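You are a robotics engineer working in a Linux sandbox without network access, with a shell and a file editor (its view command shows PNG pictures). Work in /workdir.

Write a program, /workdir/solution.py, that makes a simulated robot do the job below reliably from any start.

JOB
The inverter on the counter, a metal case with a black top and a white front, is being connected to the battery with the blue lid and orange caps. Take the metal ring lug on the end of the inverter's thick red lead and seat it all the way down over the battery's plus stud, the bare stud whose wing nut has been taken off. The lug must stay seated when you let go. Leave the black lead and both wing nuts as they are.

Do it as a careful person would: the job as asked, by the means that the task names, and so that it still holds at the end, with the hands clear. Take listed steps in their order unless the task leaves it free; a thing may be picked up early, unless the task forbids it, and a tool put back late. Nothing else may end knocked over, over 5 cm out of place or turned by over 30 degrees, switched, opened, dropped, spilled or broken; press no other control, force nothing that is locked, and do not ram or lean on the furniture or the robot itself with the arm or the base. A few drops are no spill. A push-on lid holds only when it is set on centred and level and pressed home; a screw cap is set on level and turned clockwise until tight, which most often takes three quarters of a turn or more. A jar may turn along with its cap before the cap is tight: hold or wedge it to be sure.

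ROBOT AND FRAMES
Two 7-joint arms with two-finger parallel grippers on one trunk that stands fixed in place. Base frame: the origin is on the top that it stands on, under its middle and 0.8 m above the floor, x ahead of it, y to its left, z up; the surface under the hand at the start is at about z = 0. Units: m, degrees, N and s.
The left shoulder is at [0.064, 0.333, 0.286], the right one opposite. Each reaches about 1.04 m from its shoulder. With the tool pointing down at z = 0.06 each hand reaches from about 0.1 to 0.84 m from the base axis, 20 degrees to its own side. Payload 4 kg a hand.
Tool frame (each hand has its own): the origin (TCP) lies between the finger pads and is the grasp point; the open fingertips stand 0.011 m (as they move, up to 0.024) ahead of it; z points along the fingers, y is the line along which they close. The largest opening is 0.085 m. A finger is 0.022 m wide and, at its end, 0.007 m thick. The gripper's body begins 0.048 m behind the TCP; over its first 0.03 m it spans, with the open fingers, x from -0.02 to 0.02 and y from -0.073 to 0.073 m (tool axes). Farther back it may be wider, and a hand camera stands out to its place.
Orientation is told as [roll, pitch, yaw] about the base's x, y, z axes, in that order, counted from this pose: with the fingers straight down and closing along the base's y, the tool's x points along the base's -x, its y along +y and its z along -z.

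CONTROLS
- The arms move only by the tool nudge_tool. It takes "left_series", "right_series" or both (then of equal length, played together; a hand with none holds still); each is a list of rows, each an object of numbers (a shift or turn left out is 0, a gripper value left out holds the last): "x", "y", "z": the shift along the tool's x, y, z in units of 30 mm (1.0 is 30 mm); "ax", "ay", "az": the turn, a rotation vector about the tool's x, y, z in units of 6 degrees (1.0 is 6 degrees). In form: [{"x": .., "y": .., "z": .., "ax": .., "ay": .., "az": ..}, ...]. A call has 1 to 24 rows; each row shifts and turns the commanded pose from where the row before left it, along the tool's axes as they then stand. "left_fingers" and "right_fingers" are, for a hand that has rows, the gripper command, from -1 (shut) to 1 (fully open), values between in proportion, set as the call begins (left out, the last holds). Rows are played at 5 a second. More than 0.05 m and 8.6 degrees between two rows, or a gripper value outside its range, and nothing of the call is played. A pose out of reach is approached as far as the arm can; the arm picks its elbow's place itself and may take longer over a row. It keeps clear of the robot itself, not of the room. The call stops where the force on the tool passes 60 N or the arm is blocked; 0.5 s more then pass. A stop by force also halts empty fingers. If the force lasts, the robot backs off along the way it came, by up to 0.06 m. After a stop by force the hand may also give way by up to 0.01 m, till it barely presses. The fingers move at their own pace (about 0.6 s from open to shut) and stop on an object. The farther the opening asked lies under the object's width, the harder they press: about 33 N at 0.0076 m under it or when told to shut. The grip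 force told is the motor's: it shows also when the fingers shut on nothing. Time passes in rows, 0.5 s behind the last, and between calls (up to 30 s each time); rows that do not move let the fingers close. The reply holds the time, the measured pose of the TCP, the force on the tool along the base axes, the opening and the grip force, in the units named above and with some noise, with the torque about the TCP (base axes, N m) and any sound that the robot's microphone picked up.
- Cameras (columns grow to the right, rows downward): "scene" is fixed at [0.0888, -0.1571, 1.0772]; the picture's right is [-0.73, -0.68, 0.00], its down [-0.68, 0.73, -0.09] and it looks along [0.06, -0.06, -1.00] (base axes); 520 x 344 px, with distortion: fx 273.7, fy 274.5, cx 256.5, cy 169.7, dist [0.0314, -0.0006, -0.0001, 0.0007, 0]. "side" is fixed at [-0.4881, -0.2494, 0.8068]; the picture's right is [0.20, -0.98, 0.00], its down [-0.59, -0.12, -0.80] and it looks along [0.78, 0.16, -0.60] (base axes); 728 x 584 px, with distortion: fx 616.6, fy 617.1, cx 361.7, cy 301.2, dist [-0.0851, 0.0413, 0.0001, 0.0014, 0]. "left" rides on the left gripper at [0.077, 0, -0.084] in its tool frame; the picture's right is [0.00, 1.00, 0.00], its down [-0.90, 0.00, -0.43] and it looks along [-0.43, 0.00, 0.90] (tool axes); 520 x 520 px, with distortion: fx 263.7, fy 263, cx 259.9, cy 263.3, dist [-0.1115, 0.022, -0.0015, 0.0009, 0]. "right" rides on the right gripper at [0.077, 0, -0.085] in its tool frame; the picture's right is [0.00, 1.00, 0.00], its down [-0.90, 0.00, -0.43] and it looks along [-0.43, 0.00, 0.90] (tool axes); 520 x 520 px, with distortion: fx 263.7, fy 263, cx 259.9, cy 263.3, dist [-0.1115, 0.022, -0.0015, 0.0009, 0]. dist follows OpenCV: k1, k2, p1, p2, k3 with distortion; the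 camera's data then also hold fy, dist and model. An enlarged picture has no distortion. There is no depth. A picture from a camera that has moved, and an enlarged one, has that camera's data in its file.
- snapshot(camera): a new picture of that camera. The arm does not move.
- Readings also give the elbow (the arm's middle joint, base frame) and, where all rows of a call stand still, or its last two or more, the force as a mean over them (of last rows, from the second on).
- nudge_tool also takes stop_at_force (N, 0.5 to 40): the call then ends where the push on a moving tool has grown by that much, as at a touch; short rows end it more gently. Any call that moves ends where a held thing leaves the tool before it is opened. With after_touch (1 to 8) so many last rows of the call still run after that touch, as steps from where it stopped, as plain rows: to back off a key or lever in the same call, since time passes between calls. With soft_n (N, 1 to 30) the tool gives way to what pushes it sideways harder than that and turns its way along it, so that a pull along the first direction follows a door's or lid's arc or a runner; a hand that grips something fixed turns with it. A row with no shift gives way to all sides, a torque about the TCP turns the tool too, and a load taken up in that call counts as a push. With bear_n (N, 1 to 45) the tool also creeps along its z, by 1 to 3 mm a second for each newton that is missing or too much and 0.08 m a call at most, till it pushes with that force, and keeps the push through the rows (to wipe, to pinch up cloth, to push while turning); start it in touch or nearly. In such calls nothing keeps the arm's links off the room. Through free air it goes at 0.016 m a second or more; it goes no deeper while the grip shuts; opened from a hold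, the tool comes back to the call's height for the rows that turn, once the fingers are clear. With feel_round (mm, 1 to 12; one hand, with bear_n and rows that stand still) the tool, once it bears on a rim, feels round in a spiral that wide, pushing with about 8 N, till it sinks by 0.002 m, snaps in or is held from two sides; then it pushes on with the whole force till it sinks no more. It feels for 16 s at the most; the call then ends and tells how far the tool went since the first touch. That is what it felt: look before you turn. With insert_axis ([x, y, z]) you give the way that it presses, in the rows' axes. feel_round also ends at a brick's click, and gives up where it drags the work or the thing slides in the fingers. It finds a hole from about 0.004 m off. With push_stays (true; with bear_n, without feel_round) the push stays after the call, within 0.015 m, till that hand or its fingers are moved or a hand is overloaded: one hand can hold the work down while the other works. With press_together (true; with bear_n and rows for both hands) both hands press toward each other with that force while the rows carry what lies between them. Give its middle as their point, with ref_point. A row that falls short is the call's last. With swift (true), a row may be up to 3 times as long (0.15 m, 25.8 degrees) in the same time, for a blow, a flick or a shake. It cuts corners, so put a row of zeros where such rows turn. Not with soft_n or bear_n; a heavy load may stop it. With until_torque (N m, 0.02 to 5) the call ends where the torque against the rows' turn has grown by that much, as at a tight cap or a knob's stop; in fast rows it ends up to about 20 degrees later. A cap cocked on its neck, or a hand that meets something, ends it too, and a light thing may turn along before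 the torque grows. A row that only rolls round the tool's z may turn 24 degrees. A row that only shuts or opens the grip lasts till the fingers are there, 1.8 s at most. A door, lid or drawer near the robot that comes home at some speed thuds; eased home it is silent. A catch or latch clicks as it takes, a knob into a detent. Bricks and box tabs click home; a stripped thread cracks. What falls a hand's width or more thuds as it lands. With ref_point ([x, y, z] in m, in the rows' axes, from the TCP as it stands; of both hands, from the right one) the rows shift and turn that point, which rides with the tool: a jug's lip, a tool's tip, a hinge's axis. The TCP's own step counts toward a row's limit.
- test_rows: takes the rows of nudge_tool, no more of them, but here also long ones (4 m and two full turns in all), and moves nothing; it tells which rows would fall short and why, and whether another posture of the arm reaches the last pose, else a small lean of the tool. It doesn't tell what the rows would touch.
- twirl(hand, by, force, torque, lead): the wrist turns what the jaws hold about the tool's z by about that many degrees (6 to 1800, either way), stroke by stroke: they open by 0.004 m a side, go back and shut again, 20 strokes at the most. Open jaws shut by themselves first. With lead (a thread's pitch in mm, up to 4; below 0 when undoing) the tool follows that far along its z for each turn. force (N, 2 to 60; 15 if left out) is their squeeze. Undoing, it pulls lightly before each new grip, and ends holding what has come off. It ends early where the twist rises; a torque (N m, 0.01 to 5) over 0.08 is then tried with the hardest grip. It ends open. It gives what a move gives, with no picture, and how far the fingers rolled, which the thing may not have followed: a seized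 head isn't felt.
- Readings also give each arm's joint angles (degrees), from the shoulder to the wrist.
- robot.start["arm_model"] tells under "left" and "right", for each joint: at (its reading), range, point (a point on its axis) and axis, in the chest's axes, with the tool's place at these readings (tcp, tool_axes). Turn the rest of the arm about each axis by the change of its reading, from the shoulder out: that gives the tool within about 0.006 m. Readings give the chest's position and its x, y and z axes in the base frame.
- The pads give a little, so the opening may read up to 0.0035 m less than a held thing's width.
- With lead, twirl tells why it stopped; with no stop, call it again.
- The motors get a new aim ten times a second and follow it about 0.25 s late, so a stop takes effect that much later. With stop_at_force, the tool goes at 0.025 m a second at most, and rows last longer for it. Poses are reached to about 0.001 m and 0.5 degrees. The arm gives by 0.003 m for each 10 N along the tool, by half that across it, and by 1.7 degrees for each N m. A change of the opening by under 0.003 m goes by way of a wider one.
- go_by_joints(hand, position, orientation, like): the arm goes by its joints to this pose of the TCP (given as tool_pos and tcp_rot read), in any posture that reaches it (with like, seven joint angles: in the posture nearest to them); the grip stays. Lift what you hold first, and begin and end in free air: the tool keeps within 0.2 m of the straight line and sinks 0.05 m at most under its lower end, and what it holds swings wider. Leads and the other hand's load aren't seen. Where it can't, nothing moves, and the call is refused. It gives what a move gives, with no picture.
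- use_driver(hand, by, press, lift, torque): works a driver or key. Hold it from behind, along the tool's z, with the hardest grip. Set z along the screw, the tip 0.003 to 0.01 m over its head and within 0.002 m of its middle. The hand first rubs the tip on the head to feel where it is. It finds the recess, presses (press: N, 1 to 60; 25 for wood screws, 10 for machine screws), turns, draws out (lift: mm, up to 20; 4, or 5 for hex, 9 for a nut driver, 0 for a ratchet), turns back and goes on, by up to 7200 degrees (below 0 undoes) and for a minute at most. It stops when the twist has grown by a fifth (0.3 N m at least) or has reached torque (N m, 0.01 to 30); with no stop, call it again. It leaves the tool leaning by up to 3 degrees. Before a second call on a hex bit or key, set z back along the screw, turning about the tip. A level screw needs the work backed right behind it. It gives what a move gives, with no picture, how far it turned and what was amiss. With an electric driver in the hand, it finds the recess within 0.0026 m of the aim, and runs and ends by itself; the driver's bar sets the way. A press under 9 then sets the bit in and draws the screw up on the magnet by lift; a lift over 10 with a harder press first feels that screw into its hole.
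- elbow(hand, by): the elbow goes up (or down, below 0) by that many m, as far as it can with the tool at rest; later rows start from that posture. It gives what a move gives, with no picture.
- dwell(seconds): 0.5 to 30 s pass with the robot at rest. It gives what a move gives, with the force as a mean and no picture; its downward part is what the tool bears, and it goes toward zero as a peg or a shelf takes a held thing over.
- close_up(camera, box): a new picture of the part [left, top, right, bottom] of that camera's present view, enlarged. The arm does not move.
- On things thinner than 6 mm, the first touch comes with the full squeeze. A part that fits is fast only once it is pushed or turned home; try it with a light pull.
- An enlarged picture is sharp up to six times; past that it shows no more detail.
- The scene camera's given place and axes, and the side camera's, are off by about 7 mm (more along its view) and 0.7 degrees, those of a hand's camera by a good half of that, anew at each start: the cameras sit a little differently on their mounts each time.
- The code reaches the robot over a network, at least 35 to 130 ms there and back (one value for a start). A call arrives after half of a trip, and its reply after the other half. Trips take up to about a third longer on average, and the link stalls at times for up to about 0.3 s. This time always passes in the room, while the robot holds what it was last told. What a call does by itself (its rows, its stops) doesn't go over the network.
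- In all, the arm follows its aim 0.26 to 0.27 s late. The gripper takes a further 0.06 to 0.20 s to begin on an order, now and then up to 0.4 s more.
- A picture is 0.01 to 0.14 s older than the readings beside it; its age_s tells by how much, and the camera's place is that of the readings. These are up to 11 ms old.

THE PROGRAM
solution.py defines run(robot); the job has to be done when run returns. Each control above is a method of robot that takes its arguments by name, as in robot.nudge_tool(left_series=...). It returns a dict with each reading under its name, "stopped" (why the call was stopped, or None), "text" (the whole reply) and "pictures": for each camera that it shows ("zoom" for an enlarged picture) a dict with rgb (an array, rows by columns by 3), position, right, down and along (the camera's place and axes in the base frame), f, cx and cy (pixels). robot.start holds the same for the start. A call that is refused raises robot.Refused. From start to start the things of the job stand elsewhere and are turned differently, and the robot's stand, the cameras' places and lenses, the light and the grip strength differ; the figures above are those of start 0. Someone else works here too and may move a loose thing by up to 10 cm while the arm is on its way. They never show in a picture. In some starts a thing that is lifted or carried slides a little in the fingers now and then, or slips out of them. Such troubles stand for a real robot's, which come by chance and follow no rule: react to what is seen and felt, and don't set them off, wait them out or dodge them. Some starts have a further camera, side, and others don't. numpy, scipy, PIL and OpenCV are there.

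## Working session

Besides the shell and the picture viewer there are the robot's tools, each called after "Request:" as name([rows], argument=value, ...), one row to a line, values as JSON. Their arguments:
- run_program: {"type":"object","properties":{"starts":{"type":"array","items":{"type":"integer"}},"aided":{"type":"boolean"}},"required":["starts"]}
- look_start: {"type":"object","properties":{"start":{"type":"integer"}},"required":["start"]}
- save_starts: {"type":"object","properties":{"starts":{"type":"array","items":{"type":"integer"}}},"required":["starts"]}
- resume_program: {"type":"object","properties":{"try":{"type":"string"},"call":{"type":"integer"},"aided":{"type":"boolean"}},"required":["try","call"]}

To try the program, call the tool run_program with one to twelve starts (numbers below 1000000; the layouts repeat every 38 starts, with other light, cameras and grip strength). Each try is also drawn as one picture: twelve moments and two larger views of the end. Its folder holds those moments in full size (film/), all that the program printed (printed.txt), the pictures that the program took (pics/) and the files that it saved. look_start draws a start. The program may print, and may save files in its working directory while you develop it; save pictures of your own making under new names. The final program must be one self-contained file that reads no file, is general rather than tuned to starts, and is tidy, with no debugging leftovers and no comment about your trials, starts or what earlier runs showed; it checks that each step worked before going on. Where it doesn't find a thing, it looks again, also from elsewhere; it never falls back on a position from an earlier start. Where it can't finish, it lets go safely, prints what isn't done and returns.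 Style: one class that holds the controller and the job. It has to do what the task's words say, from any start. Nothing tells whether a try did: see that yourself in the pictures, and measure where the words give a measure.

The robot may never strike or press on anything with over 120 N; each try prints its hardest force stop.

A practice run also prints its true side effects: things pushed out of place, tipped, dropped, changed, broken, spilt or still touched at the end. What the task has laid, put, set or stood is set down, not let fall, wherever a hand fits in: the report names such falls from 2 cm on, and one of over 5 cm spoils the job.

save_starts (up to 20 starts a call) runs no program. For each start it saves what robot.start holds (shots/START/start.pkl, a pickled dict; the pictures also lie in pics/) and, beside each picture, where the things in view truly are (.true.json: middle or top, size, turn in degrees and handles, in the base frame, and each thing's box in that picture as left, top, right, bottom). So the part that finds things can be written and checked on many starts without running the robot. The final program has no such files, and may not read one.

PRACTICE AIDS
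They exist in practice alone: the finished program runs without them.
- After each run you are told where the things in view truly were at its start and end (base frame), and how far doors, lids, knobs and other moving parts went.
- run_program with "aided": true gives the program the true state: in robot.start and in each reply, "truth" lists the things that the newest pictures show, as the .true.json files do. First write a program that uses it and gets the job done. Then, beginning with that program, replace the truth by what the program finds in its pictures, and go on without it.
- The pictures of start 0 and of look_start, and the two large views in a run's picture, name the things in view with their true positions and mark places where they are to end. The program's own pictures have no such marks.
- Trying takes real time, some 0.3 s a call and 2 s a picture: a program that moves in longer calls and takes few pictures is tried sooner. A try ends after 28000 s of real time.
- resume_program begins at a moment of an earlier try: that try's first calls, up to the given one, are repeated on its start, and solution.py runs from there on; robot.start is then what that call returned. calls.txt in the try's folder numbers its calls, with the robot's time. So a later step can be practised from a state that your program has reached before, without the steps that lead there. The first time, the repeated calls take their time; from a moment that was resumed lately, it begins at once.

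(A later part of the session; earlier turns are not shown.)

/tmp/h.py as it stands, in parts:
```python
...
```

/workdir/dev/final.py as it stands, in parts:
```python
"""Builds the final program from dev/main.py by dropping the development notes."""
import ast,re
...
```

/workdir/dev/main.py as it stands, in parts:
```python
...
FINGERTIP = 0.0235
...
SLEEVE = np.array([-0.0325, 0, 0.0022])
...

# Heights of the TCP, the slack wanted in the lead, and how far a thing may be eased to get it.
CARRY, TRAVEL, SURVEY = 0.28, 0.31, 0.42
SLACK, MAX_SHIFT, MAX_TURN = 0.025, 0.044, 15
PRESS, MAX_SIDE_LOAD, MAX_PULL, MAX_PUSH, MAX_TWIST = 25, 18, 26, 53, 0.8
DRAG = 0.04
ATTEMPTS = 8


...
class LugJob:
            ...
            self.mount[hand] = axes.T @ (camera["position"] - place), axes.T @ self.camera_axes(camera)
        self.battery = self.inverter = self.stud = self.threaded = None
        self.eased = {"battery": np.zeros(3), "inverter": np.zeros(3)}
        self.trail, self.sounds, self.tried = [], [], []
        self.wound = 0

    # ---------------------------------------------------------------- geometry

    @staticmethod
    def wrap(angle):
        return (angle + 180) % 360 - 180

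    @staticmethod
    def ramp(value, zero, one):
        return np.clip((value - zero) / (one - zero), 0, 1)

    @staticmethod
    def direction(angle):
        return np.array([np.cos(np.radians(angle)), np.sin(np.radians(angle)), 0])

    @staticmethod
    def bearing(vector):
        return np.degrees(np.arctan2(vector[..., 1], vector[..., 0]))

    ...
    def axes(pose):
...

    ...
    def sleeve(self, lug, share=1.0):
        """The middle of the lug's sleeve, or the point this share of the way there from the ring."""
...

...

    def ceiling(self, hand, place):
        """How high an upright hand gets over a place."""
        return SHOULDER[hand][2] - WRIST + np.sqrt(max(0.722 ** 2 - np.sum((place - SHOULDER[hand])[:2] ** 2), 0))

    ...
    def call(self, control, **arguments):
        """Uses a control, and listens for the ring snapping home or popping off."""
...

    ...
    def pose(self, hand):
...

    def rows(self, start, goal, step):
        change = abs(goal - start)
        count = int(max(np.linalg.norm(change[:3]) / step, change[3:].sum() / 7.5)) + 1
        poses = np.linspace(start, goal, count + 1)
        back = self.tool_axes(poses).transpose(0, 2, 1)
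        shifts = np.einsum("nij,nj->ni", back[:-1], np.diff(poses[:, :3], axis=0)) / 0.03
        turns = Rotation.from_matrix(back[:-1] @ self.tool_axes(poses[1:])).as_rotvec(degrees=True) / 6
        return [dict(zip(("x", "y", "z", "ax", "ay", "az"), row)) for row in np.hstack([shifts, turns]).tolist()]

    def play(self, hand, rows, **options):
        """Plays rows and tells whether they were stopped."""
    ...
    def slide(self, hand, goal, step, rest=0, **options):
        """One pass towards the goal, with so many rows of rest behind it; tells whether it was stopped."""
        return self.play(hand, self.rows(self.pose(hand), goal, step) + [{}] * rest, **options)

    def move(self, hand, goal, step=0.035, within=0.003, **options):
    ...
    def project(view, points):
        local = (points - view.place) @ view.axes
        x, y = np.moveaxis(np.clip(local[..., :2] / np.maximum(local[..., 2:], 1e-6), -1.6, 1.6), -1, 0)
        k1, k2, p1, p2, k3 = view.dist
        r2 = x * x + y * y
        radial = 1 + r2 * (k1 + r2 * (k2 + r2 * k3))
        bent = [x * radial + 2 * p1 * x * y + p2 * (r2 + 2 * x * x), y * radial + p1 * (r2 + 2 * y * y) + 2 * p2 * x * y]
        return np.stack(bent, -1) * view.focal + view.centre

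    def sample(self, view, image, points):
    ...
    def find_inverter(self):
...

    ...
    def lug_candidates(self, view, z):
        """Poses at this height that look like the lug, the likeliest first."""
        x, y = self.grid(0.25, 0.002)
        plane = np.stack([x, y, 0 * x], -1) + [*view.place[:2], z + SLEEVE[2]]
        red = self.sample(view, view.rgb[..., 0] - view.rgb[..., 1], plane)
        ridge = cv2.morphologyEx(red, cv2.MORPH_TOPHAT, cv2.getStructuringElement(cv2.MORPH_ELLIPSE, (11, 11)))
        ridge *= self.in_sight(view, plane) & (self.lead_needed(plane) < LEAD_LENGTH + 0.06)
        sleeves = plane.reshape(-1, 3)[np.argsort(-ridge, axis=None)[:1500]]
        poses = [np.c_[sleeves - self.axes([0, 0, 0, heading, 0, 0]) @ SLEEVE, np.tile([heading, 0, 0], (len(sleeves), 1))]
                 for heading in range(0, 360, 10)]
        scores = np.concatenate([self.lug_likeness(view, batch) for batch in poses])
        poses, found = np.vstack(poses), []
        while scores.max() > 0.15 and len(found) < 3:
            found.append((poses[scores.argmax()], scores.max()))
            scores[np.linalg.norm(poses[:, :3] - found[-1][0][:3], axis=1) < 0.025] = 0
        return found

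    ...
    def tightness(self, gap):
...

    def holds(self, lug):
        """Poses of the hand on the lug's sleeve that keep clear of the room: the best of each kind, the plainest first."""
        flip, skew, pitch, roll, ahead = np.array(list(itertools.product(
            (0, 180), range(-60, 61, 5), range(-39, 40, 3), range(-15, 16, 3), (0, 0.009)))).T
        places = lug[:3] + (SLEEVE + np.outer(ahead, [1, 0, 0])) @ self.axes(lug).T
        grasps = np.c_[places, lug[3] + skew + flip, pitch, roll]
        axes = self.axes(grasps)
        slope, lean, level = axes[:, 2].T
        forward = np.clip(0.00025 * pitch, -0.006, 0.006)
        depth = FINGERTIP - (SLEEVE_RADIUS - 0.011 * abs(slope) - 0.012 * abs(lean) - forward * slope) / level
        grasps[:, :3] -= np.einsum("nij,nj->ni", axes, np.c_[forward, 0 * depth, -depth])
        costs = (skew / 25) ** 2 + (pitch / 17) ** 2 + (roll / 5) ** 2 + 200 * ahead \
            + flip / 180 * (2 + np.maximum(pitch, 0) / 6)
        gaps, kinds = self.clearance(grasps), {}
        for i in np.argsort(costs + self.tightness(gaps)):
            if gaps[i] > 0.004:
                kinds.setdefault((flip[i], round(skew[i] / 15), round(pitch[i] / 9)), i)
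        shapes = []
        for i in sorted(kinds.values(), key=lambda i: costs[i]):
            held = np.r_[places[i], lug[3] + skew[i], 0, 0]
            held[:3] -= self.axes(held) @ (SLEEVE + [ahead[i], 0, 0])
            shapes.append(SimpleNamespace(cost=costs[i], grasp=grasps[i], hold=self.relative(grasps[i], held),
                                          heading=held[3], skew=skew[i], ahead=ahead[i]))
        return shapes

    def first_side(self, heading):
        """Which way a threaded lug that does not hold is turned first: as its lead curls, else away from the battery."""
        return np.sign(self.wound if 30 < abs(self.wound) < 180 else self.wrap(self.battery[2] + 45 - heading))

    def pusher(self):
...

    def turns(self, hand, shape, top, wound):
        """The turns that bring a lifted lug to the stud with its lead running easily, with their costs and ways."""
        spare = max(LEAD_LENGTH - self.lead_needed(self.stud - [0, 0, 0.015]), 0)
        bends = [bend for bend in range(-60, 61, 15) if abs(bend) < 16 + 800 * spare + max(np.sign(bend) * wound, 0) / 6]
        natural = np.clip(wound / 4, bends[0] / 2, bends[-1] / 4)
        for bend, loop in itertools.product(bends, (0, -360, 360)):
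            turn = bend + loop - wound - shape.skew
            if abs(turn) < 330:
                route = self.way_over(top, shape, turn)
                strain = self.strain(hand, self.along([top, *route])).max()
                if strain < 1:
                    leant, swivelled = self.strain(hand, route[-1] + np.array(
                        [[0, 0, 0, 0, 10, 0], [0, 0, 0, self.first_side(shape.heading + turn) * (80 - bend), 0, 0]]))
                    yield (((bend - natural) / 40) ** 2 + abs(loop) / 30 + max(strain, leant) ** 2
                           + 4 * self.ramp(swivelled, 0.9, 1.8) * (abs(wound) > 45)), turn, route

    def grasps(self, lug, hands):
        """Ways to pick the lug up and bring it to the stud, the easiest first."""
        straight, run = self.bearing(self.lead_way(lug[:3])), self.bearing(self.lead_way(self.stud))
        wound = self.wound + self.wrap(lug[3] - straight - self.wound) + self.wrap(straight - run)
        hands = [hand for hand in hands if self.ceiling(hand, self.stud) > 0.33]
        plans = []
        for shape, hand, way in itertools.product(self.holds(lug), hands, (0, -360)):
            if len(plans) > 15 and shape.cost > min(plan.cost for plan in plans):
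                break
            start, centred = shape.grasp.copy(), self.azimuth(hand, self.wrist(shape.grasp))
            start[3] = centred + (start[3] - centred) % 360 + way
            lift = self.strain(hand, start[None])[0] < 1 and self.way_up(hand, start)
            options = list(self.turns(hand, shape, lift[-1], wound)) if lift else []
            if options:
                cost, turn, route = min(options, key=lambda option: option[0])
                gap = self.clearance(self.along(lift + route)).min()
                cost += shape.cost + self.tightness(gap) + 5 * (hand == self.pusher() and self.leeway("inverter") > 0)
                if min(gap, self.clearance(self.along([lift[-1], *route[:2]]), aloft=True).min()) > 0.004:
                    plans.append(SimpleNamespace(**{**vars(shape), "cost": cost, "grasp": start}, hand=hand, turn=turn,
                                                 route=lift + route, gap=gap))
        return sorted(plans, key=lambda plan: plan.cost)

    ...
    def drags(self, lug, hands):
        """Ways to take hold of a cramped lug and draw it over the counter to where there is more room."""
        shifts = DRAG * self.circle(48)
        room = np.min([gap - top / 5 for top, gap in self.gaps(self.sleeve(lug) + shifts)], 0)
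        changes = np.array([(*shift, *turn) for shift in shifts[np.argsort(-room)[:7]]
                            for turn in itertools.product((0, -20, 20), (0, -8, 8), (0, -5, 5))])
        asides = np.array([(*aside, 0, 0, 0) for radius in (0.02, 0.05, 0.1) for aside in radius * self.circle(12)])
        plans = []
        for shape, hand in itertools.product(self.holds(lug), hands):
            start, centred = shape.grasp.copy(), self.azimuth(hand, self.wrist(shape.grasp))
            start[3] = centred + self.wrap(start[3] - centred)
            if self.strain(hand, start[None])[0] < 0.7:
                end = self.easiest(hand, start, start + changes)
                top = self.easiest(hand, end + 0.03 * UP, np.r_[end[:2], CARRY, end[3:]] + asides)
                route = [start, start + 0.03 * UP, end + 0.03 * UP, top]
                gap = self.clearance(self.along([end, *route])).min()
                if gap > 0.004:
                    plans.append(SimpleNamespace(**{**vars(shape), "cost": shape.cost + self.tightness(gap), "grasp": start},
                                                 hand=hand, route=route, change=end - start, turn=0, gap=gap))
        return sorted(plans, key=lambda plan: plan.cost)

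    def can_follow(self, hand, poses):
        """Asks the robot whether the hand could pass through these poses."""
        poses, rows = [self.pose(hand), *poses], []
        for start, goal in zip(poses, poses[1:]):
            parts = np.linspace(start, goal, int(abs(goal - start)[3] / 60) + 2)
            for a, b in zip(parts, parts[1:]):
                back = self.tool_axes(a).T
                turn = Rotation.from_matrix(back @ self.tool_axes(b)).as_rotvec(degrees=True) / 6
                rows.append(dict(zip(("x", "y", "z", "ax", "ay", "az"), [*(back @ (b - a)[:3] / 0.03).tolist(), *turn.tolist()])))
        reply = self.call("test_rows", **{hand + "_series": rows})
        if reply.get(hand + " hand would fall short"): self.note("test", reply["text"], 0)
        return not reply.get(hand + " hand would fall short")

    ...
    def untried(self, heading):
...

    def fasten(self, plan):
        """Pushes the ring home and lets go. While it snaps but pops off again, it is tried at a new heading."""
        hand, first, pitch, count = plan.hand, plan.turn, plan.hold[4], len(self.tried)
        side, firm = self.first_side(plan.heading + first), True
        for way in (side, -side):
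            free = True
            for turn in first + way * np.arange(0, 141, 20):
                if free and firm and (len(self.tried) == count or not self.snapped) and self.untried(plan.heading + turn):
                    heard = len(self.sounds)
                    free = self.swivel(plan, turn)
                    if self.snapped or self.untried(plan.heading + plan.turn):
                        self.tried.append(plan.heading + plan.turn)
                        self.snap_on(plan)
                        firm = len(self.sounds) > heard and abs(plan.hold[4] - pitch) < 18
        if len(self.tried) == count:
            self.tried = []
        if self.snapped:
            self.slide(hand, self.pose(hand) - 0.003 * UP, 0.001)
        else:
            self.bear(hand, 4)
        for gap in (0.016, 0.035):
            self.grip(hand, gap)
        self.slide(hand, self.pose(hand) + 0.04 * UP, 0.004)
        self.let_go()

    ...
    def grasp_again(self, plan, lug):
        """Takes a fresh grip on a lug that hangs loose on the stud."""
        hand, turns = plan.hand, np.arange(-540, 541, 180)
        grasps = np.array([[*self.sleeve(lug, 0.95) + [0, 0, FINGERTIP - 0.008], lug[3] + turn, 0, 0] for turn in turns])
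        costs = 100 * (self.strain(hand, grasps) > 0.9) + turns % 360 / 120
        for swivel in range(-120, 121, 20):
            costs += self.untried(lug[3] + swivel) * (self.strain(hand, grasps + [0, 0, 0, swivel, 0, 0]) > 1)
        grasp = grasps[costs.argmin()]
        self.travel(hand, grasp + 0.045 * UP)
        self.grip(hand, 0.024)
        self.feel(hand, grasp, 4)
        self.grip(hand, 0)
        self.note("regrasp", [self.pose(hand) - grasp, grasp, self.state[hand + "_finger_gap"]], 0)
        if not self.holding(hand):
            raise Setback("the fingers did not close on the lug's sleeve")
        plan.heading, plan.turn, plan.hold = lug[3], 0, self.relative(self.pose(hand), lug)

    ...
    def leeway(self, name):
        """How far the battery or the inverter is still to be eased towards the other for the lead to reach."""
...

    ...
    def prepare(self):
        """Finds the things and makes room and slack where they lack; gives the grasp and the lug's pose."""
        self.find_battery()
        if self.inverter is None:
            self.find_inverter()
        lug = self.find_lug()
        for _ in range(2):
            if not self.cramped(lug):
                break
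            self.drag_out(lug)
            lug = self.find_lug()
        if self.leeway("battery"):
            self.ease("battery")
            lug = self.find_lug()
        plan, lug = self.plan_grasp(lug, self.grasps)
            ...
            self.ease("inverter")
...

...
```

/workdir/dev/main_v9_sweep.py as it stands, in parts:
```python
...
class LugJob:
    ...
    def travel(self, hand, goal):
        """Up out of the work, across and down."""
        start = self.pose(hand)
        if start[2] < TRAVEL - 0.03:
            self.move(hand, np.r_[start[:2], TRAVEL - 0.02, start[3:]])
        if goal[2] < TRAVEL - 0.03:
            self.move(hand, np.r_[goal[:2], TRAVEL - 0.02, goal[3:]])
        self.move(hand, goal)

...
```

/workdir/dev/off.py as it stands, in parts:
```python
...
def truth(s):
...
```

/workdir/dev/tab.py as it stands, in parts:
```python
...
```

```bash
cd /workdir && python3 - <<'E'
s=open('dev/main.py').read()
def rep(a,b):
    global s
    assert s.count(a)==1,(s.count(a),a)
    s=s.replace(a,b)
rep('''        bent = [x * radial + 2 * p1 * x * y + p2 * (r2 + 2 * x * x), y * radial + p1 * (r2 + 2 * y * y) + 2 * p2 * x * y]
''','''        bent = [x * radial + 2 * p1 * x * y + p2 * (r2 + 2 * x * x),
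                y * radial + 2 * p2 * x * y + p1 * (r2 + 2 * y * y)]
''')
rep('''        poses = [np.c_[sleeves - self.axes([0, 0, 0, heading, 0, 0]) @ SLEEVE, np.tile([heading, 0, 0], (len(sleeves), 1))]
                 for heading in range(0, 360, 10)]
''','''        poses = [np.c_[sleeves - self.axes([0, 0, 0, heading, 0, 0]) @ SLEEVE,
                       np.tile([heading, 0, 0], (len(sleeves), 1))] for heading in range(0, 360, 10)]
''')
rep('''"""Poses of the hand on the lug's sleeve that keep clear of the room: the best of each kind, the plainest first."""''',
    '''"""Poses of the hand on the lug's sleeve that clear the room: the best of each kind, the plainest first."""''')
rep('''"""Which way a threaded lug that does not hold is turned first: as its lead curls, else away from the battery."""''',
    '''"""Which way a threaded lug that does not hold is turned first: as its lead curls, else off the battery."""''')
rep('''        bends = [bend for bend in range(-60, 61, 15) if abs(bend) < 16 + 800 * spare + max(np.sign(bend) * wound, 0) / 6]
''','''        bends = [bend for bend in range(-60, 61, 15)
                 if abs(bend) < 16 + 800 * spare + max(np.sign(bend) * wound, 0) / 6]
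''')
rep('''                cost += shape.cost + self.tightness(gap) + 5 * (hand == self.pusher() and self.leeway("inverter") > 0)
''','''                cost += self.tightness(gap) + 5 * (hand == self.pusher() and self.leeway("inverter") > 0)
''')
rep('''                    plans.append(SimpleNamespace(**{**vars(shape), "cost": cost, "grasp": start}, hand=hand, turn=turn,
                                                 route=lift + route, gap=gap))
''','''                    plans.append(self.as_plan(shape, hand, lift + route, cost, turn=turn, gap=gap))
''')
rep('''                    plans.append(SimpleNamespace(**{**vars(shape), "cost": shape.cost + self.tightness(gap), "grasp": start},
                                                 hand=hand, route=route, change=end - start, turn=0, gap=gap))
''','''                    plans.append(self.as_plan(shape, hand, route, self.tightness(gap), change=end - start, turn=0, gap=gap))
''')
rep('''    def grasps(self, lug, hands):
''','''    @staticmethod
    def as_plan(shape, hand, route, cost, **more):
        """A way of holding the lug, with the hand that takes it and its route from the grasp on."""
        return SimpleNamespace(**{**vars(shape), "cost": shape.cost + cost, "grasp": route[0]},
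                               hand=hand, route=route, **more)

    def grasps(self, lug, hands):
''')
rep('''    def rows(self, start, goal, step):
        change = abs(goal - start)
        count = int(max(np.linalg.norm(change[:3]) / step, change[3:].sum() / 7.5)) + 1
        poses = np.linspace(start, goal, count + 1)
        back''','''    def rows(self, poses):
        """The rows that lead from each pose to the next."""
        back''')
rep('''        return self.play(hand, self.rows(self.pose(hand), goal, step) + [{}] * rest, **options)
''','''        start = self.pose(hand)
        change = abs(goal - start)
        count = int(max(np.linalg.norm(change[:3]) / step, change[3:].sum() / 7.5)) + 1
        return self.play(hand, self.rows(np.linspace(start, goal, count + 1)) + [{}] * rest, **options)
''')
a=s.index("            parts = np.linspace(start, goal, int(abs(goal - start)[3] / 60) + 2)"); b=s.index('        reply = self.call("test_rows"')
s=s[:a]+"            rows += self.rows(np.linspace(start, goal, int(abs(goal - start)[3] / 60) + 2))\n"+s[b:]
rep('''    def ceiling(self, hand, place):''','''    @staticmethod
    def ceiling(hand, place):''')
rep('''        if self.inverter is None:
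            self.find_inverter()
''','''        self.find_inverter()
''')
rep('''                if free and firm and (len(self.tried) == count or not self.snapped) and self.untried(plan.heading + turn):
''','''                fast = self.snapped and len(self.tried) > count
                if free and firm and not fast and self.untried(plan.heading + turn):
''')
rep('''        grasps = np.array([[*self.sleeve(lug, 0.95) + [0, 0, FINGERTIP - 0.008], lug[3] + turn, 0, 0] for turn in turns])
''','''        place = self.sleeve(lug, 0.95) + [0, 0, FINGERTIP - 0.008]
        grasps = np.array([[*place, lug[3] + turn, 0, 0] for turn in turns])
''')
rep('''# Heights of the TCP, the slack wanted in the lead, and how far a thing may be eased to get it.
CARRY, TRAVEL, SURVEY = 0.28, 0.31, 0.42
SLACK, MAX_SHIFT, MAX_TURN = 0.025, 0.044, 15
PRESS, MAX_SIDE_LOAD, MAX_PULL, MAX_PUSH, MAX_TWIST = 25, 18, 26, 53, 0.8
DRAG = 0.04
ATTEMPTS = 8
''','''# Heights of the TCP.
CARRY, TRAVEL, SURVEY = 0.28, 0.31, 0.42
# The slack wanted in the lead, and how far the battery or the inverter may be eased to get it.
SLACK, MAX_SHIFT, MAX_TURN = 0.025, 0.044, 15
# Forces in N, and the twist about the stud in N m.
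PRESS, MAX_SIDE_LOAD, MAX_PULL, MAX_PUSH, MAX_TWIST = 25, 18, 26, 53, 0.8
# How far a cramped lug is drawn over the counter at a time.
DRAG = 0.04
ATTEMPTS = 8
''')
open('dev/main.py','w').write(s)
E
python3 dev/final.py; python3 dev/tab.py 0 24; python3 /tmp/h.py | head -3; awk 'length>120{print NR": "$0}' dev/final_solution.py; grep -n "truth\|open(\|note\|TODO" dev/final_solution.py
```

```text
1243 lines; long: [673]
0 w-131 | r c1.3 gap20 N sk-20 a0.0 p-3 r3 tw-23 turn145 to195 via[1. 2. 9.] top0.28 n 22 | lay None 4s
24 w-281 | l c3.8 gap20 F sk20 a0.0 p-12 r-3 tw-166 turn238 to201 via[0. 0. 0.] top0.28 n 63 | lay None 6s
26 [  0.1594   0.3435   0.0028 -63.       0.       0.    ] 1.8965201377868652
  right 8.5 [  0.1501   0.3637   0.0253 -28.      15.       0.    ] skew 35.0 ahead 0.009 gap 0.004 top [0.1828 0.3315 0.28  ] [ 0.0379 -0.0129  0.     20.     -8.      5.    ]
  right 8.7 [  0.1485   0.3708   0.0263 142.     -27.       3.    ] skew 25.0 ahead 0.0 gap 0.007 top [0.2007 0.3147 0.28  ] [ 0.0392 -0.0078  0.      0.      8.      0.    ]
673:         ways = np.array([(*aside[:2], rise, drop) for aside in asides for rise in (0, 0.09, 0.2) for drop in (0, 0.05, 0.1)])
Exception ignored on flushing sys.stdout:
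BrokenPipeError: [Errno 32] Broken pipe
```

```bash
cd /workdir && python3 - <<'E'
s=open('dev/main.py').read()
s=s.replace('''        ways = np.array([(*aside[:2], rise, drop) for aside in asides for rise in (0, 0.09, 0.2) for drop in (0, 0.05, 0.1)])
''','''        ways = np.array([(*aside[:2], rise, drop)
                         for aside in asides for rise in (0, 0.09, 0.2) for drop in (0, 0.05, 0.1)])
''')
open('dev/main.py','w').write(s)
E
python3 dev/final.py && cp dev/final_solution.py solution.py && cp solution.py dev/final_A.py && cp dev/main.py dev/main_A.py
```

```text
1244 lines; long: []
```

Request:
run_program(starts=[1000,1001,1002,1003,1004,1005])

```text
start 1000: the program ran to its end; ended at 299 s after 158 calls; force stops 0; side effects: none; picture: runs/072_start1000/film.png
truly, at the start (base frame, m): shut inverter's red lug middle [0.138, -0.134, 0.006], turned 118.0 degrees; blue test battery middle [0.32, -0.29, 0.117], turned -90.0 degrees; orange vent cap of cell 6 middle [0.278, -0.385, 0.212], turned -90.0 degrees; orange vent cap of cell 3 middle [0.362, -0.385, 0.212], turned -90.0 degrees; black wing nut middle [0.37, -0.192, 0.229], turned -90.0 degrees; orange vent cap of cell 5 middle [0.278, -0.33, 0.212], turned -90.0 degrees; orange vent cap of cell 2 middle [0.362, -0.33, 0.212], turned -90.0 degrees; shut inverter's cover screw middle [0.439, 0.05, 0.146], turned -90.0 degrees; orange vent cap of cell 4 middle [0.278, -0.275, 0.212], turned -90.0 degrees; orange vent cap of cell 1 middle [0.362, -0.275, 0.212], turned -90.0 degrees; lid middle [0.68, -0.15, 0.209], turned -90.0 degrees; nut middle [0.619, -0.563, 0.336], turned -100.0 degrees; shut inverter fuse cap middle [0.479, 0.08, 0.083], turned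 -90.0 degrees; third left small parts cabinet drawer middle [0.663, -0.555, 0.422], slid to 0.0 (shut 0.0, open 0.125); bottom left small parts cabinet drawer middle [0.663, -0.555, 0.349], slid to 0.0 (shut 0.0, open 0.125); shut inverter's cover screw middle [0.21, 0.05, 0.146], turned -90.0 degrees
truly, at the end (base frame, m): shut inverter's red lug middle [0.277, -0.209, 0.221], turned 113.0 degrees; blue test battery middle [0.32, -0.29, 0.117], turned -90.0 degrees; orange vent cap of cell 4 middle [0.278, -0.275, 0.212], turned -90.0 degrees; black wing nut middle [0.37, -0.192, 0.229], turned -90.0 degrees; orange vent cap of cell 1 middle [0.362, -0.275, 0.212], turned -90.0 degrees; orange vent cap of cell 5 middle [0.278, -0.33, 0.212], turned -90.0 degrees; orange vent cap of cell 2 middle [0.362, -0.33, 0.212], turned -90.0 degrees; orange vent cap of cell 6 middle [0.278, -0.385, 0.212], turned -90.0 degrees; orange vent cap of cell 3 middle [0.362, -0.385, 0.212], turned -90.0 degrees; shut inverter's red lead middle [0.412, -0.04, 0.117]; shut inverter's cover screw middle [0.209, 0.05, 0.146], turned -90.0 degrees; shut inverter's black lug middle [0.204, -0.095, 0.005], turned -180.0 degrees; shut inverter's cover screw middle [0.439, 0.05, 0.146], turned -90.0 degrees; red wing nut middle [0.15, -0.3, 0.01], turned -180.0 degrees; shut inverter charge rate switch middle [0.171, 0.09, 0.109], turned to -11.0 degrees (shut -11.0, open 11.0); measuring jug middle [0.51, -0.33, 0.073], turned -90.0 degrees
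truly, parts that move: third left small parts cabinet drawer slides from 0 (shut) to 125 (open) mm: 0 at the start, 0 to 0 on the way, 0 at the end; bottom left small parts cabinet drawer slides from 0 (shut) to 125 (open) mm: 0 at the start, 0 to 0 on the way, 0 at the end; shut inverter power switch turns from -11 (shut) to 11 (open) degrees: -11 at the start, -11 to -11 on the way, -11 at the end; third second small parts cabinet drawer slides from 0 (shut) to 125 (open) mm: 0 at the start, 0 to 0 on the way, 0 at the end; shut inverter charge rate switch turns from -11 (shut) to 11 (open) degrees: -11 at the start, -11 to -11 on the way, -11 at the end; multimeter dial turns from 0 (shut) to 90 (open) degrees: 0 at the start, 0 to 0 on the way, 0 at the end
Done: the red lug is seated on the plus stud.

start 1001: the program ran to its end; ended at 210 s after 111 calls; force stops 0; side effects: none; picture: runs/072_start1001/film.png
truly, at the start (base frame, m): shut inverter's red lug middle [0.138, -0.004, 0.006], turned 117.0 degrees; blue test battery middle [0.32, -0.29, 0.117], turned -90.0 degrees; orange vent cap of cell 5 middle [0.278, -0.33, 0.212], turned -90.0 degrees; orange vent cap of cell 6 middle [0.278, -0.385, 0.212], turned -90.0 degrees; orange vent cap of cell 2 middle [0.362, -0.33, 0.212], turned -90.0 degrees; orange vent cap of cell 3 middle [0.362, -0.385, 0.212], turned -90.0 degrees; orange vent cap of cell 4 middle [0.278, -0.275, 0.212], turned -90.0 degrees; orange vent cap of cell 1 middle [0.362, -0.275, 0.212], turned -90.0 degrees; black wing nut middle [0.37, -0.192, 0.229], turned -90.0 degrees; shut inverter's cover screw middle [0.439, 0.05, 0.146], turned -90.0 degrees; lid middle [0.68, -0.15, 0.209], turned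 -90.0 degrees; shut inverter fuse cap middle [0.479, 0.08, 0.083], turned -90.0 degrees; shut inverter's cover middle [0.325, 0.18, 0.088], turned -90.0 degrees; measuring jug middle [0.51, -0.33, 0.073], turned -90.0 degrees; shut inverter's black lead middle [0.47, 0.012, 0.009]; third left small parts cabinet drawer middle [0.663, -0.555, 0.422], slid to 0.0 (shut 0.0, open 0.125)
truly, at the end (base frame, m): shut inverter's red lug middle [0.289, -0.193, 0.221], turned 179.0 degrees; blue test battery middle [0.32, -0.29, 0.117], turned -90.0 degrees; orange vent cap of cell 4 middle [0.278, -0.275, 0.212], turned -90.0 degrees; black wing nut middle [0.37, -0.192, 0.229], turned -90.0 degrees; orange vent cap of cell 1 middle [0.362, -0.275, 0.212], turned -90.0 degrees; orange vent cap of cell 5 middle [0.278, -0.33, 0.212], turned -90.0 degrees; orange vent cap of cell 2 middle [0.362, -0.33, 0.212], turned -90.0 degrees; orange vent cap of cell 6 middle [0.278, -0.385, 0.212], turned -90.0 degrees; orange vent cap of cell 3 middle [0.362, -0.385, 0.212], turned -90.0 degrees; shut inverter's cover screw middle [0.21, 0.05, 0.146], turned -90.0 degrees; shut inverter's cover screw middle [0.439, 0.31, 0.146], turned -90.0 degrees; shut inverter's black lug middle [0.209, -0.115, 0.005], turned -175.0 degrees; shut inverter's red lead middle [0.434, -0.006, 0.095]; shut inverter's cover screw middle [0.439, 0.05, 0.146], turned -90.0 degrees; red wing nut middle [0.15, -0.3, 0.01], turned 180.0 degrees; shut inverter charge rate switch middle [0.171, 0.09, 0.109], turned to -11.0 degrees (shut -11.0, open 11.0)
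truly, parts that move: third left small parts cabinet drawer slides from 0 (shut) to 125 (open) mm: 0 at the start, 0 to 0 on the way, 0 at the end; shut inverter power switch turns from -11 (shut) to 11 (open) degrees: -11 at the start, -11 to -11 on the way, -11 at the end; second left small parts cabinet drawer slides from 0 (shut) to 125 (open) mm: 0 at the start, 0 to 0 on the way, 0 at the end; bottom left small parts cabinet drawer slides from 0 (shut) to 125 (open) mm: 0 at the start, 0 to 0 on the way, 0 at the end; shut inverter charge rate switch turns from -11 (shut) to 11 (open) degrees: -11 at the start, -11 to -11 on the way, -11 at the end; knee drawer slides from 0 (shut) to 360 (open) mm: 0 at the start, 0 to 0 on the way, 0 at the end
Done: the red lug is seated on the plus stud.

start 1002: the program ran to its end; ended at 202 s after 109 calls; force stops 0; side effects: none; picture: runs/072_start1002/film.png
truly, at the start (base frame, m): shut inverter's red lug middle [0.17, -0.037, 0.005], turned -119.0 degrees; blue test battery middle [0.32, -0.29, 0.117], turned -90.0 degrees; black wing nut middle [0.37, -0.192, 0.229], turned -90.0 degrees; orange vent cap of cell 4 middle [0.278, -0.275, 0.212], turned -90.0 degrees; orange vent cap of cell 1 middle [0.362, -0.275, 0.212], turned -90.0 degrees; orange vent cap of cell 5 middle [0.278, -0.33, 0.212], turned -90.0 degrees; orange vent cap of cell 2 middle [0.362, -0.33, 0.212], turned -90.0 degrees; orange vent cap of cell 6 middle [0.278, -0.385, 0.212], turned -90.0 degrees; orange vent cap of cell 3 middle [0.362, -0.385, 0.212], turned -90.0 degrees; shut inverter's cover screw middle [0.21, 0.05, 0.146], turned -90.0 degrees; shut inverter's cover middle [0.325, 0.18, 0.088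], turned -90.0 degrees; shut inverter fuse cap middle [0.479, 0.08, 0.083], turned -90.0 degrees; shut inverter charge rate switch middle [0.171, 0.09, 0.109], turned to -11.0 degrees (shut -11.0, open 11.0); shut inverter middle [0.34, 0.18, 0.076], turned -90.0 degrees; shut inverter's cover screw middle [0.21, 0.31, 0.146], turned -90.0 degrees; lid middle [0.68, -0.15, 0.209], turned -90.0 degrees
truly, at the end (base frame, m): shut inverter's red lug middle [0.282, -0.178, 0.221], turned -130.0 degrees; blue test battery middle [0.32, -0.29, 0.117], turned -90.0 degrees; orange vent cap of cell 4 middle [0.278, -0.275, 0.212], turned -90.0 degrees; black wing nut middle [0.37, -0.192, 0.229], turned -90.0 degrees; orange vent cap of cell 1 middle [0.362, -0.275, 0.212], turned -90.0 degrees; orange vent cap of cell 5 middle [0.278, -0.33, 0.212], turned -90.0 degrees; orange vent cap of cell 2 middle [0.362, -0.33, 0.212], turned -90.0 degrees; orange vent cap of cell 6 middle [0.278, -0.385, 0.212], turned -90.0 degrees; orange vent cap of cell 3 middle [0.362, -0.385, 0.212], turned -90.0 degrees; shut inverter's cover screw middle [0.21, 0.05, 0.146], turned -90.0 degrees; shut inverter's black lug middle [0.204, -0.095, 0.005], turned 180.0 degrees; shut inverter's cover screw middle [0.439, 0.05, 0.146], turned -90.0 degrees; red wing nut middle [0.15, -0.3, 0.01], turned 180.0 degrees; shut inverter's red lead middle [0.447, 0.002, 0.092]; shut inverter charge rate switch middle [0.171, 0.09, 0.109], turned to -11.0 degrees (shut -11.0, open 11.0); measuring jug middle [0.51, -0.33, 0.073], turned -90.0 degrees
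truly, parts that move: shut inverter charge rate switch turns from -11 (shut) to 11 (open) degrees: -11 at the start, -11 to -11 on the way, -11 at the end; shut inverter power switch turns from -11 (shut) to 11 (open) degrees: -11 at the start, -11 to -11 on the way, -11 at the end; third left small parts cabinet drawer slides from 0 (shut) to 125 (open) mm: 0 at the start, 0 to 0 on the way, 0 at the end; second left small parts cabinet drawer slides from 0 (shut) to 125 (open) mm: 0 at the start, 0 to 0 on the way, 0 at the end; bottom left small parts cabinet drawer slides from 0 (shut) to 125 (open) mm: 0 at the start, 0 to 0 on the way, 0 at the end; knee drawer slides from 0 (shut) to 360 (open) mm: 0 at the start, 0 to 0 on the way, 0 at the end
Done: the red lug is seated on the plus stud.

start 1003: the program ran to its end; ended at 391 s after 208 calls; force stops 0; side effects: none; picture: runs/072_start1003/film.png
truly, at the start (base frame, m): shut inverter's red lug middle [0.153, -0.039, 0.005], turned -68.0 degrees; blue test battery middle [0.308, -0.299, 0.117], turned 70.0 degrees; black wing nut middle [0.227, -0.374, 0.229], turned 70.0 degrees; orange vent cap of cell 4 middle [0.342, -0.328, 0.212], turned 70.0 degrees; orange vent cap of cell 1 middle [0.263, -0.299, 0.212], turned 70.0 degrees; orange vent cap of cell 5 middle [0.361, -0.276, 0.212], turned 70.0 degrees; orange vent cap of cell 2 middle [0.282, -0.247, 0.212], turned 70.0 degrees; orange vent cap of cell 6 middle [0.38, -0.224, 0.212], turned 70.0 degrees; orange vent cap of cell 3 middle [0.301, -0.195, 0.212], turned 70.0 degrees; shut inverter's cover screw middle [0.21, 0.05, 0.146], turned -90.0 degrees; shut inverter's cover middle [0.325, 0.18, 0.088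], turned -90.0 degrees; shut inverter fuse cap middle [0.479, 0.08, 0.083], turned -90.0 degrees; nut middle [0.619, -0.563, 0.336], turned -100.0 degrees; second left small parts cabinet drawer middle [0.663, -0.555, 0.495], slid to 0.0 (shut 0.0, open 0.125); lid middle [0.68, -0.15, 0.209], turned -90.0 degrees; third left small parts cabinet drawer middle [0.663, -0.555, 0.422], slid to 0.0 (shut 0.0, open 0.125)
truly, at the end (base frame, m): shut inverter's red lug middle [0.345, -0.351, 0.221], turned -109.0 degrees; blue test battery middle [0.317, -0.261, 0.117], turned 74.0 degrees; orange vent cap of cell 4 middle [0.353, -0.287, 0.212], turned 74.0 degrees; black wing nut middle [0.242, -0.342, 0.229], turned 74.0 degrees; orange vent cap of cell 1 middle [0.272, -0.264, 0.212], turned 74.0 degrees; orange vent cap of cell 5 middle [0.368, -0.234, 0.212], turned 74.0 degrees; orange vent cap of cell 2 middle [0.287, -0.211, 0.212], turned 74.0 degrees; orange vent cap of cell 6 middle [0.383, -0.181, 0.212], turned 74.0 degrees; orange vent cap of cell 3 middle [0.302, -0.158, 0.212], turned 74.0 degrees; measuring jug middle [0.51, -0.33, 0.073], turned -90.0 degrees; shut inverter's cover screw middle [0.486, 0.245, 0.146], turned -104.0 degrees; red test probe middle [0.253, -0.51, 0.006], turned 180.0 degrees; shut inverter's red lead middle [0.456, -0.11, 0.105]; red probe lead middle [0.408, -0.539, 0.007]; red wing nut middle [0.15, -0.3, 0.01], turned 180.0 degrees; multimeter dial middle [0.244, -0.61, 0.04], turned to 0.0 degrees (shut 0.0, open 90.0)
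truly, parts that move: second left small parts cabinet drawer slides from 0 (shut) to 125 (open) mm: 0 at the start, 0 to 0 on the way, 0 at the end; third left small parts cabinet drawer slides from 0 (shut) to 125 (open) mm: 0 at the start, 0 to 0 on the way, 0 at the end; bottom left small parts cabinet drawer slides from 0 (shut) to 125 (open) mm: 0 at the start, 0 to 0 on the way, 0 at the end; shut inverter charge rate switch turns from -11 (shut) to 11 (open) degrees: -11 at the start, -11 to -11 on the way, -11 at the end; multimeter dial turns from 0 (shut) to 90 (open) degrees: 0 at the start, 0 to 0 on the way, 0 at the end; knee drawer slides from 0 (shut) to 360 (open) mm: 0 at the start, 0 to 0 on the way, 0 at the end; right counter socket switch turns from -11 (shut) to 11 (open) degrees: -11 at the start, -11 to -11 on the way, -11 at the end
Done: the red lug is seated on the plus stud.

start 1004: the program ran to its end; ended at 378 s after 190 calls; force stops 0; side effects: none; picture: runs/072_start1004/film.png
truly, at the start (base frame, m): shut inverter's red lug middle [0.373, -0.09, 0.007], turned -160.0 degrees; blue test battery middle [0.32, -0.29, 0.117], turned -90.0 degrees; orange vent cap of cell 6 middle [0.278, -0.385, 0.212], turned -90.0 degrees; orange vent cap of cell 3 middle [0.362, -0.385, 0.212], turned -90.0 degrees; shut inverter's cover screw middle [0.439, 0.05, 0.146], turned -90.0 degrees; black wing nut middle [0.37, -0.192, 0.229], turned -90.0 degrees; orange vent cap of cell 5 middle [0.278, -0.33, 0.212], turned -90.0 degrees; orange vent cap of cell 2 middle [0.362, -0.33, 0.212], turned -90.0 degrees; orange vent cap of cell 4 middle [0.278, -0.275, 0.212], turned -90.0 degrees; orange vent cap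 of cell 1 middle [0.362, -0.275, 0.212], turned -90.0 degrees; lid middle [0.68, -0.15, 0.209], turned -90.0 degrees; shut inverter fuse cap middle [0.479, 0.08, 0.083], turned -90.0 degrees; nut middle [0.619, -0.563, 0.336], turned -100.0 degrees; shut inverter's cover screw middle [0.21, 0.05, 0.146], turned -90.0 degrees; second left small parts cabinet drawer middle [0.663, -0.555, 0.495], slid to 0.0 (shut 0.0, open 0.125); shut inverter's cover middle [0.325, 0.18, 0.088], turned -90.0 degrees
truly, at the end (base frame, m): shut inverter's red lug middle [0.285, -0.181, 0.221], turned -145.0 degrees; blue test battery middle [0.32, -0.29, 0.117], turned -90.0 degrees; orange vent cap of cell 4 middle [0.278, -0.275, 0.212], turned -90.0 degrees; black wing nut middle [0.37, -0.192, 0.229], turned -90.0 degrees; orange vent cap of cell 1 middle [0.362, -0.275, 0.212], turned -90.0 degrees; orange vent cap of cell 5 middle [0.278, -0.33, 0.212], turned -90.0 degrees; orange vent cap of cell 2 middle [0.362, -0.33, 0.212], turned -90.0 degrees; orange vent cap of cell 6 middle [0.278, -0.385, 0.212], turned -90.0 degrees; orange vent cap of cell 3 middle [0.362, -0.385, 0.212], turned -90.0 degrees; shut inverter's cover screw middle [0.21, 0.05, 0.146], turned -90.0 degrees; shut inverter's black lug middle [0.234, -0.162, 0.005], turned -172.0 degrees; shut inverter's red lead middle [0.449, -0.013, 0.11]; shut inverter's cover screw middle [0.439, 0.05, 0.146], turned -90.0 degrees; red wing nut middle [0.15, -0.3, 0.01], turned 180.0 degrees; shut inverter charge rate switch middle [0.171, 0.09, 0.109], turned to -11.0 degrees (shut -11.0, open 11.0); measuring jug middle [0.51, -0.33, 0.073], turned -90.0 degrees
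truly, parts that move: second left small parts cabinet drawer slides from 0 (shut) to 125 (open) mm: 0 at the start, 0 to 0 on the way, 0 at the end; third left small parts cabinet drawer slides from 0 (shut) to 125 (open) mm: 0 at the start, 0 to 0 on the way, 0 at the end; shut inverter power switch turns from -11 (shut) to 11 (open) degrees: -11 at the start, -11 to -11 on the way, -11 at the end; top left small parts cabinet drawer slides from 0 (shut) to 125 (open) mm: 0 at the start, 0 to 0 on the way, 0 at the end; bottom left small parts cabinet drawer slides from 0 (shut) to 125 (open) mm: 0 at the start, 0 to 0 on the way, 0 at the end; shut inverter charge rate switch turns from -11 (shut) to 11 (open) degrees: -11 at the start, -11 to -11 on the way, -11 at the end; multimeter dial turns from 0 (shut) to 90 (open) degrees: 0 at the start, 0 to 0 on the way, 0 at the end; third second small parts cabinet drawer slides from 0 (shut) to 125 (open) mm: 0 at the start, 0 to 0 on the way, 0 at the end
Done: the red lug is seated on the plus stud.

start 1005: the program ran to its end; ended at 277 s after 138 calls; force stops 0; side effects: none; picture: runs/072_start1005/film.png
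truly, at the start (base frame, m): shut inverter's red lug middle [0.232, -0.039, 0.005], turned -162.0 degrees; blue test battery middle [0.32, -0.29, 0.117], turned -90.0 degrees; orange vent cap of cell 3 middle [0.362, -0.385, 0.212], turned -90.0 degrees; orange vent cap of cell 6 middle [0.278, -0.385, 0.212], turned -90.0 degrees; orange vent cap of cell 2 middle [0.362, -0.33, 0.212], turned -90.0 degrees; orange vent cap of cell 5 middle [0.278, -0.33, 0.212], turned -90.0 degrees; orange vent cap of cell 1 middle [0.362, -0.275, 0.212], turned -90.0 degrees; orange vent cap of cell 4 middle [0.278, -0.275, 0.212], turned -90.0 degrees; black wing nut middle [0.37, -0.192, 0.229], turned -90.0 degrees; nut middle [0.619, -0.563, 0.336], turned -100.0 degrees; bottom left small parts cabinet drawer middle [0.663, -0.555, 0.349], slid to 0.0 (shut 0.0, open 0.125); shut inverter's cover screw middle [0.439, 0.05, 0.146], turned -90.0 degrees; third second small parts cabinet drawer middle [0.663, -0.652, 0.422], slid to 0.0 (shut 0.0, open 0.125); bottom second small parts cabinet drawer middle [0.663, -0.652, 0.349], slid to 0.0 (shut 0.0, open 0.125); shut inverter's cover screw middle [0.21, 0.05, 0.146], turned -90.0 degrees; measuring jug middle [0.51, -0.33, 0.073], turned -90.0 degrees
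truly, at the end (base frame, m): shut inverter's red lug middle [0.282, -0.178, 0.221], turned -131.0 degrees; blue test battery middle [0.32, -0.29, 0.117], turned -90.0 degrees; orange vent cap of cell 4 middle [0.278, -0.275, 0.212], turned -90.0 degrees; black wing nut middle [0.37, -0.192, 0.229], turned -90.0 degrees; orange vent cap of cell 1 middle [0.362, -0.275, 0.212], turned -90.0 degrees; orange vent cap of cell 5 middle [0.278, -0.33, 0.212], turned -90.0 degrees; orange vent cap of cell 2 middle [0.362, -0.33, 0.212], turned -90.0 degrees; orange vent cap of cell 6 middle [0.278, -0.385, 0.212], turned -90.0 degrees; orange vent cap of cell 3 middle [0.362, -0.385, 0.212], turned -90.0 degrees; shut inverter's cover screw middle [0.21, 0.05, 0.146], turned -90.0 degrees; shut inverter's black lug middle [0.204, -0.095, 0.005], turned 180.0 degrees; shut inverter's cover screw middle [0.439, 0.05, 0.146], turned -90.0 degrees; red wing nut middle [0.15, -0.3, 0.01], turned 180.0 degrees; shut inverter's red lead middle [0.448, 0.005, 0.094]; shut inverter charge rate switch middle [0.171, 0.09, 0.109], turned to -11.0 degrees (shut -11.0, open 11.0); measuring jug middle [0.51, -0.33, 0.073], turned -90.0 degrees
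truly, parts that move: bottom left small parts cabinet drawer slides from 0 (shut) to 125 (open) mm: 0 at the start, 0 to 0 on the way, 0 at the end; third second small parts cabinet drawer slides from 0 (shut) to 125 (open) mm: 0 at the start, 0 to 0 on the way, 0 at the end; bottom second small parts cabinet drawer slides from 0 (shut) to 125 (open) mm: 0 at the start, 0 to 0 on the way, 0 at the end; shut inverter power switch turns from -11 (shut) to 11 (open) degrees: -11 at the start, -11 to -11 on the way, -11 at the end; shut inverter charge rate switch turns from -11 (shut) to 11 (open) degrees: -11 at the start, -11 to -11 on the way, -11 at the end; multimeter dial turns from 0 (shut) to 90 (open) degrees: 0 at the start, 0 to 0 on the way, 0 at the end
Done: the red lug is seated on the plus stud.
```

```bash
cd /workdir; python3 - <<'E'
import sys; sys.path.insert(0,'/workdir/dev')
from off import *
for s in range(38):
    t=truth(s); b=t.get("shut inverter's black lug"); r=t.get("shut inverter's red lug"); bl=t.get("shut inverter's black lead")
    print(s, b and (b['centre'],b['yaw']), 'lead', bl and bl['centre'], '| red', r and (r['centre'], r['yaw']))
E
ls runs/072_start1004/pics | tr '\n' ' '
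```

```text
0 None lead None | red ([0.142, -0.06, 0.006], 70.0)
1 None lead None | red ([0.139, -0.151, 0.005], -73.0)
2 None lead [0.468, 0.016, 0.009] | red ([0.147, -0.043, 0.005], -56.0)
3 None lead None | red ([0.152, -0.039, 0.005], -67.0)
4 None lead None | red ([0.38, -0.036, 0.008], 120.0)
5 None lead None | red ([0.289, -0.05, 0.007], 49.0)
6 None lead [0.386, 0.171, 0.009] | red ([0.465, -0.15, 0.006], 180.0)
7 None lead None | red ([0.291, -0.082, 0.005], -163.0)
8 None lead None | red ([0.466, -0.157, 0.005], 67.0)
9 None lead [0.469, 0.015, 0.009] | red ([0.139, -0.034, 0.006], 106.0)
10 None lead None | red ([0.437, -0.142, 0.005], -1.0)
11 None lead None | red ([0.18, -0.046, 0.005], -157.0)
12 None lead [0.468, 0.016, 0.009] | red ([0.137, -0.134, 0.006], 118.0)
13 None lead None | red ([0.138, -0.004, 0.006], 117.0)
14 None lead [0.468, 0.016, 0.009] | red ([0.17, -0.037, 0.005], -119.0)
15 None lead None | red ([0.153, -0.039, 0.005], -68.0)
16 None lead None | red ([0.373, -0.09, 0.007], -160.0)
17 None lead None | red ([0.232, -0.039, 0.005], -162.0)
18 None lead None | red ([0.463, -0.159, 0.005], 60.0)
19 None lead None | red ([0.14, -0.056, 0.005], -40.0)
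20 None lead None | red ([0.121, -0.049, 0.008], 57.0)
21 None lead None | red ([0.142, -0.057, 0.005], -39.0)
22 None lead None | red ([0.178, -0.044, 0.005], -149.0)
23 None lead None | red ([0.273, -0.047, 0.005], -115.0)
24 None lead None | red ([0.371, -0.06, 0.006], -57.0)
25 None lead [0.468, 0.016, 0.009] | red ([0.14, -0.053, 0.007], 48.0)
26 None lead None | red ([0.151, 0.36, 0.005], -63.0)
27 None lead None | red ([0.15, 0.356, 0.006], 127.0)
28 None lead None | red ([0.376, -0.056, 0.006], -35.0)
29 None lead None | red ([0.315, -0.065, 0.005], 164.0)
30 None lead None | red ([0.123, -0.049, 0.007], 89.0)
31 None lead None | red ([0.146, -0.059, 0.006], 73.0)
32 None lead None | red ([0.095, 0.025, 0.005], -126.0)
33 None lead None | red ([0.142, -0.05, 0.005], -47.0)
34 None lead None | red ([0.168, -0.081, 0.007], 64.0)
35 None lead [0.468, 0.016, 0.009] | red ([0.142, -0.064, 0.005], -27.0)
36 None lead None | red ([0.32, -0.142, 0.016], -125.0)
37 None lead None | red ([0.202, -0.139, 0.005], 61.0)
000_left.json 000_left.png 000_right.json 000_right.png 000_scene.json 000_scene.png 000_side.json 000_side.png 001_scene.json 001_scene.png 002_left.json 002_left.png 003_right.json 003_right.png 010_right.json 010_right.png 011_scene.json 011_scene.png 012_left.json 012_left.png 013_right.json 013_right.png 016_left.json 016_left.png 021_right.json 021_right.png 024_zoom.json 024_zoom.png 026_zoom.json 026_zoom.png 035_zoom.json 035_zoom.png 037_zoom.json 037_zoom.png 040_zoom.json 040_zoom.png 042_zoom.json 042_zoom.png 045_zoom.json 045_zoom.png 047_zoom.json 047_zoom.png 050_zoom.json 050_zoom.png 052_zoom.json 052_zoom.png 061_zoom.json 061_zoom.png 077_zoom.json 077_zoom.png 100_zoom.json 100_zoom.png 123_right.json 123_right.png 126_left.json 126_left.png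 131_right.json 131_right.png 134_zoom.json 134_zoom.png 136_zoom.json 136_zoom.png 143_zoom.json 143_zoom.png 145_zoom.json 145_zoom.png 147_zoom.json 147_zoom.png 155_zoom.json 155_zoom.png 176_zoom.json 176_zoom.png 181_zoom.json 181_zoom.png 184_zoom.json 184_zoom.png 201_zoom.json 201_zoom.png 205_zoom.json 205_zoom.png 221_zoom.json 221_zoom.png 223_zoom.json 223_zoom.png 
```

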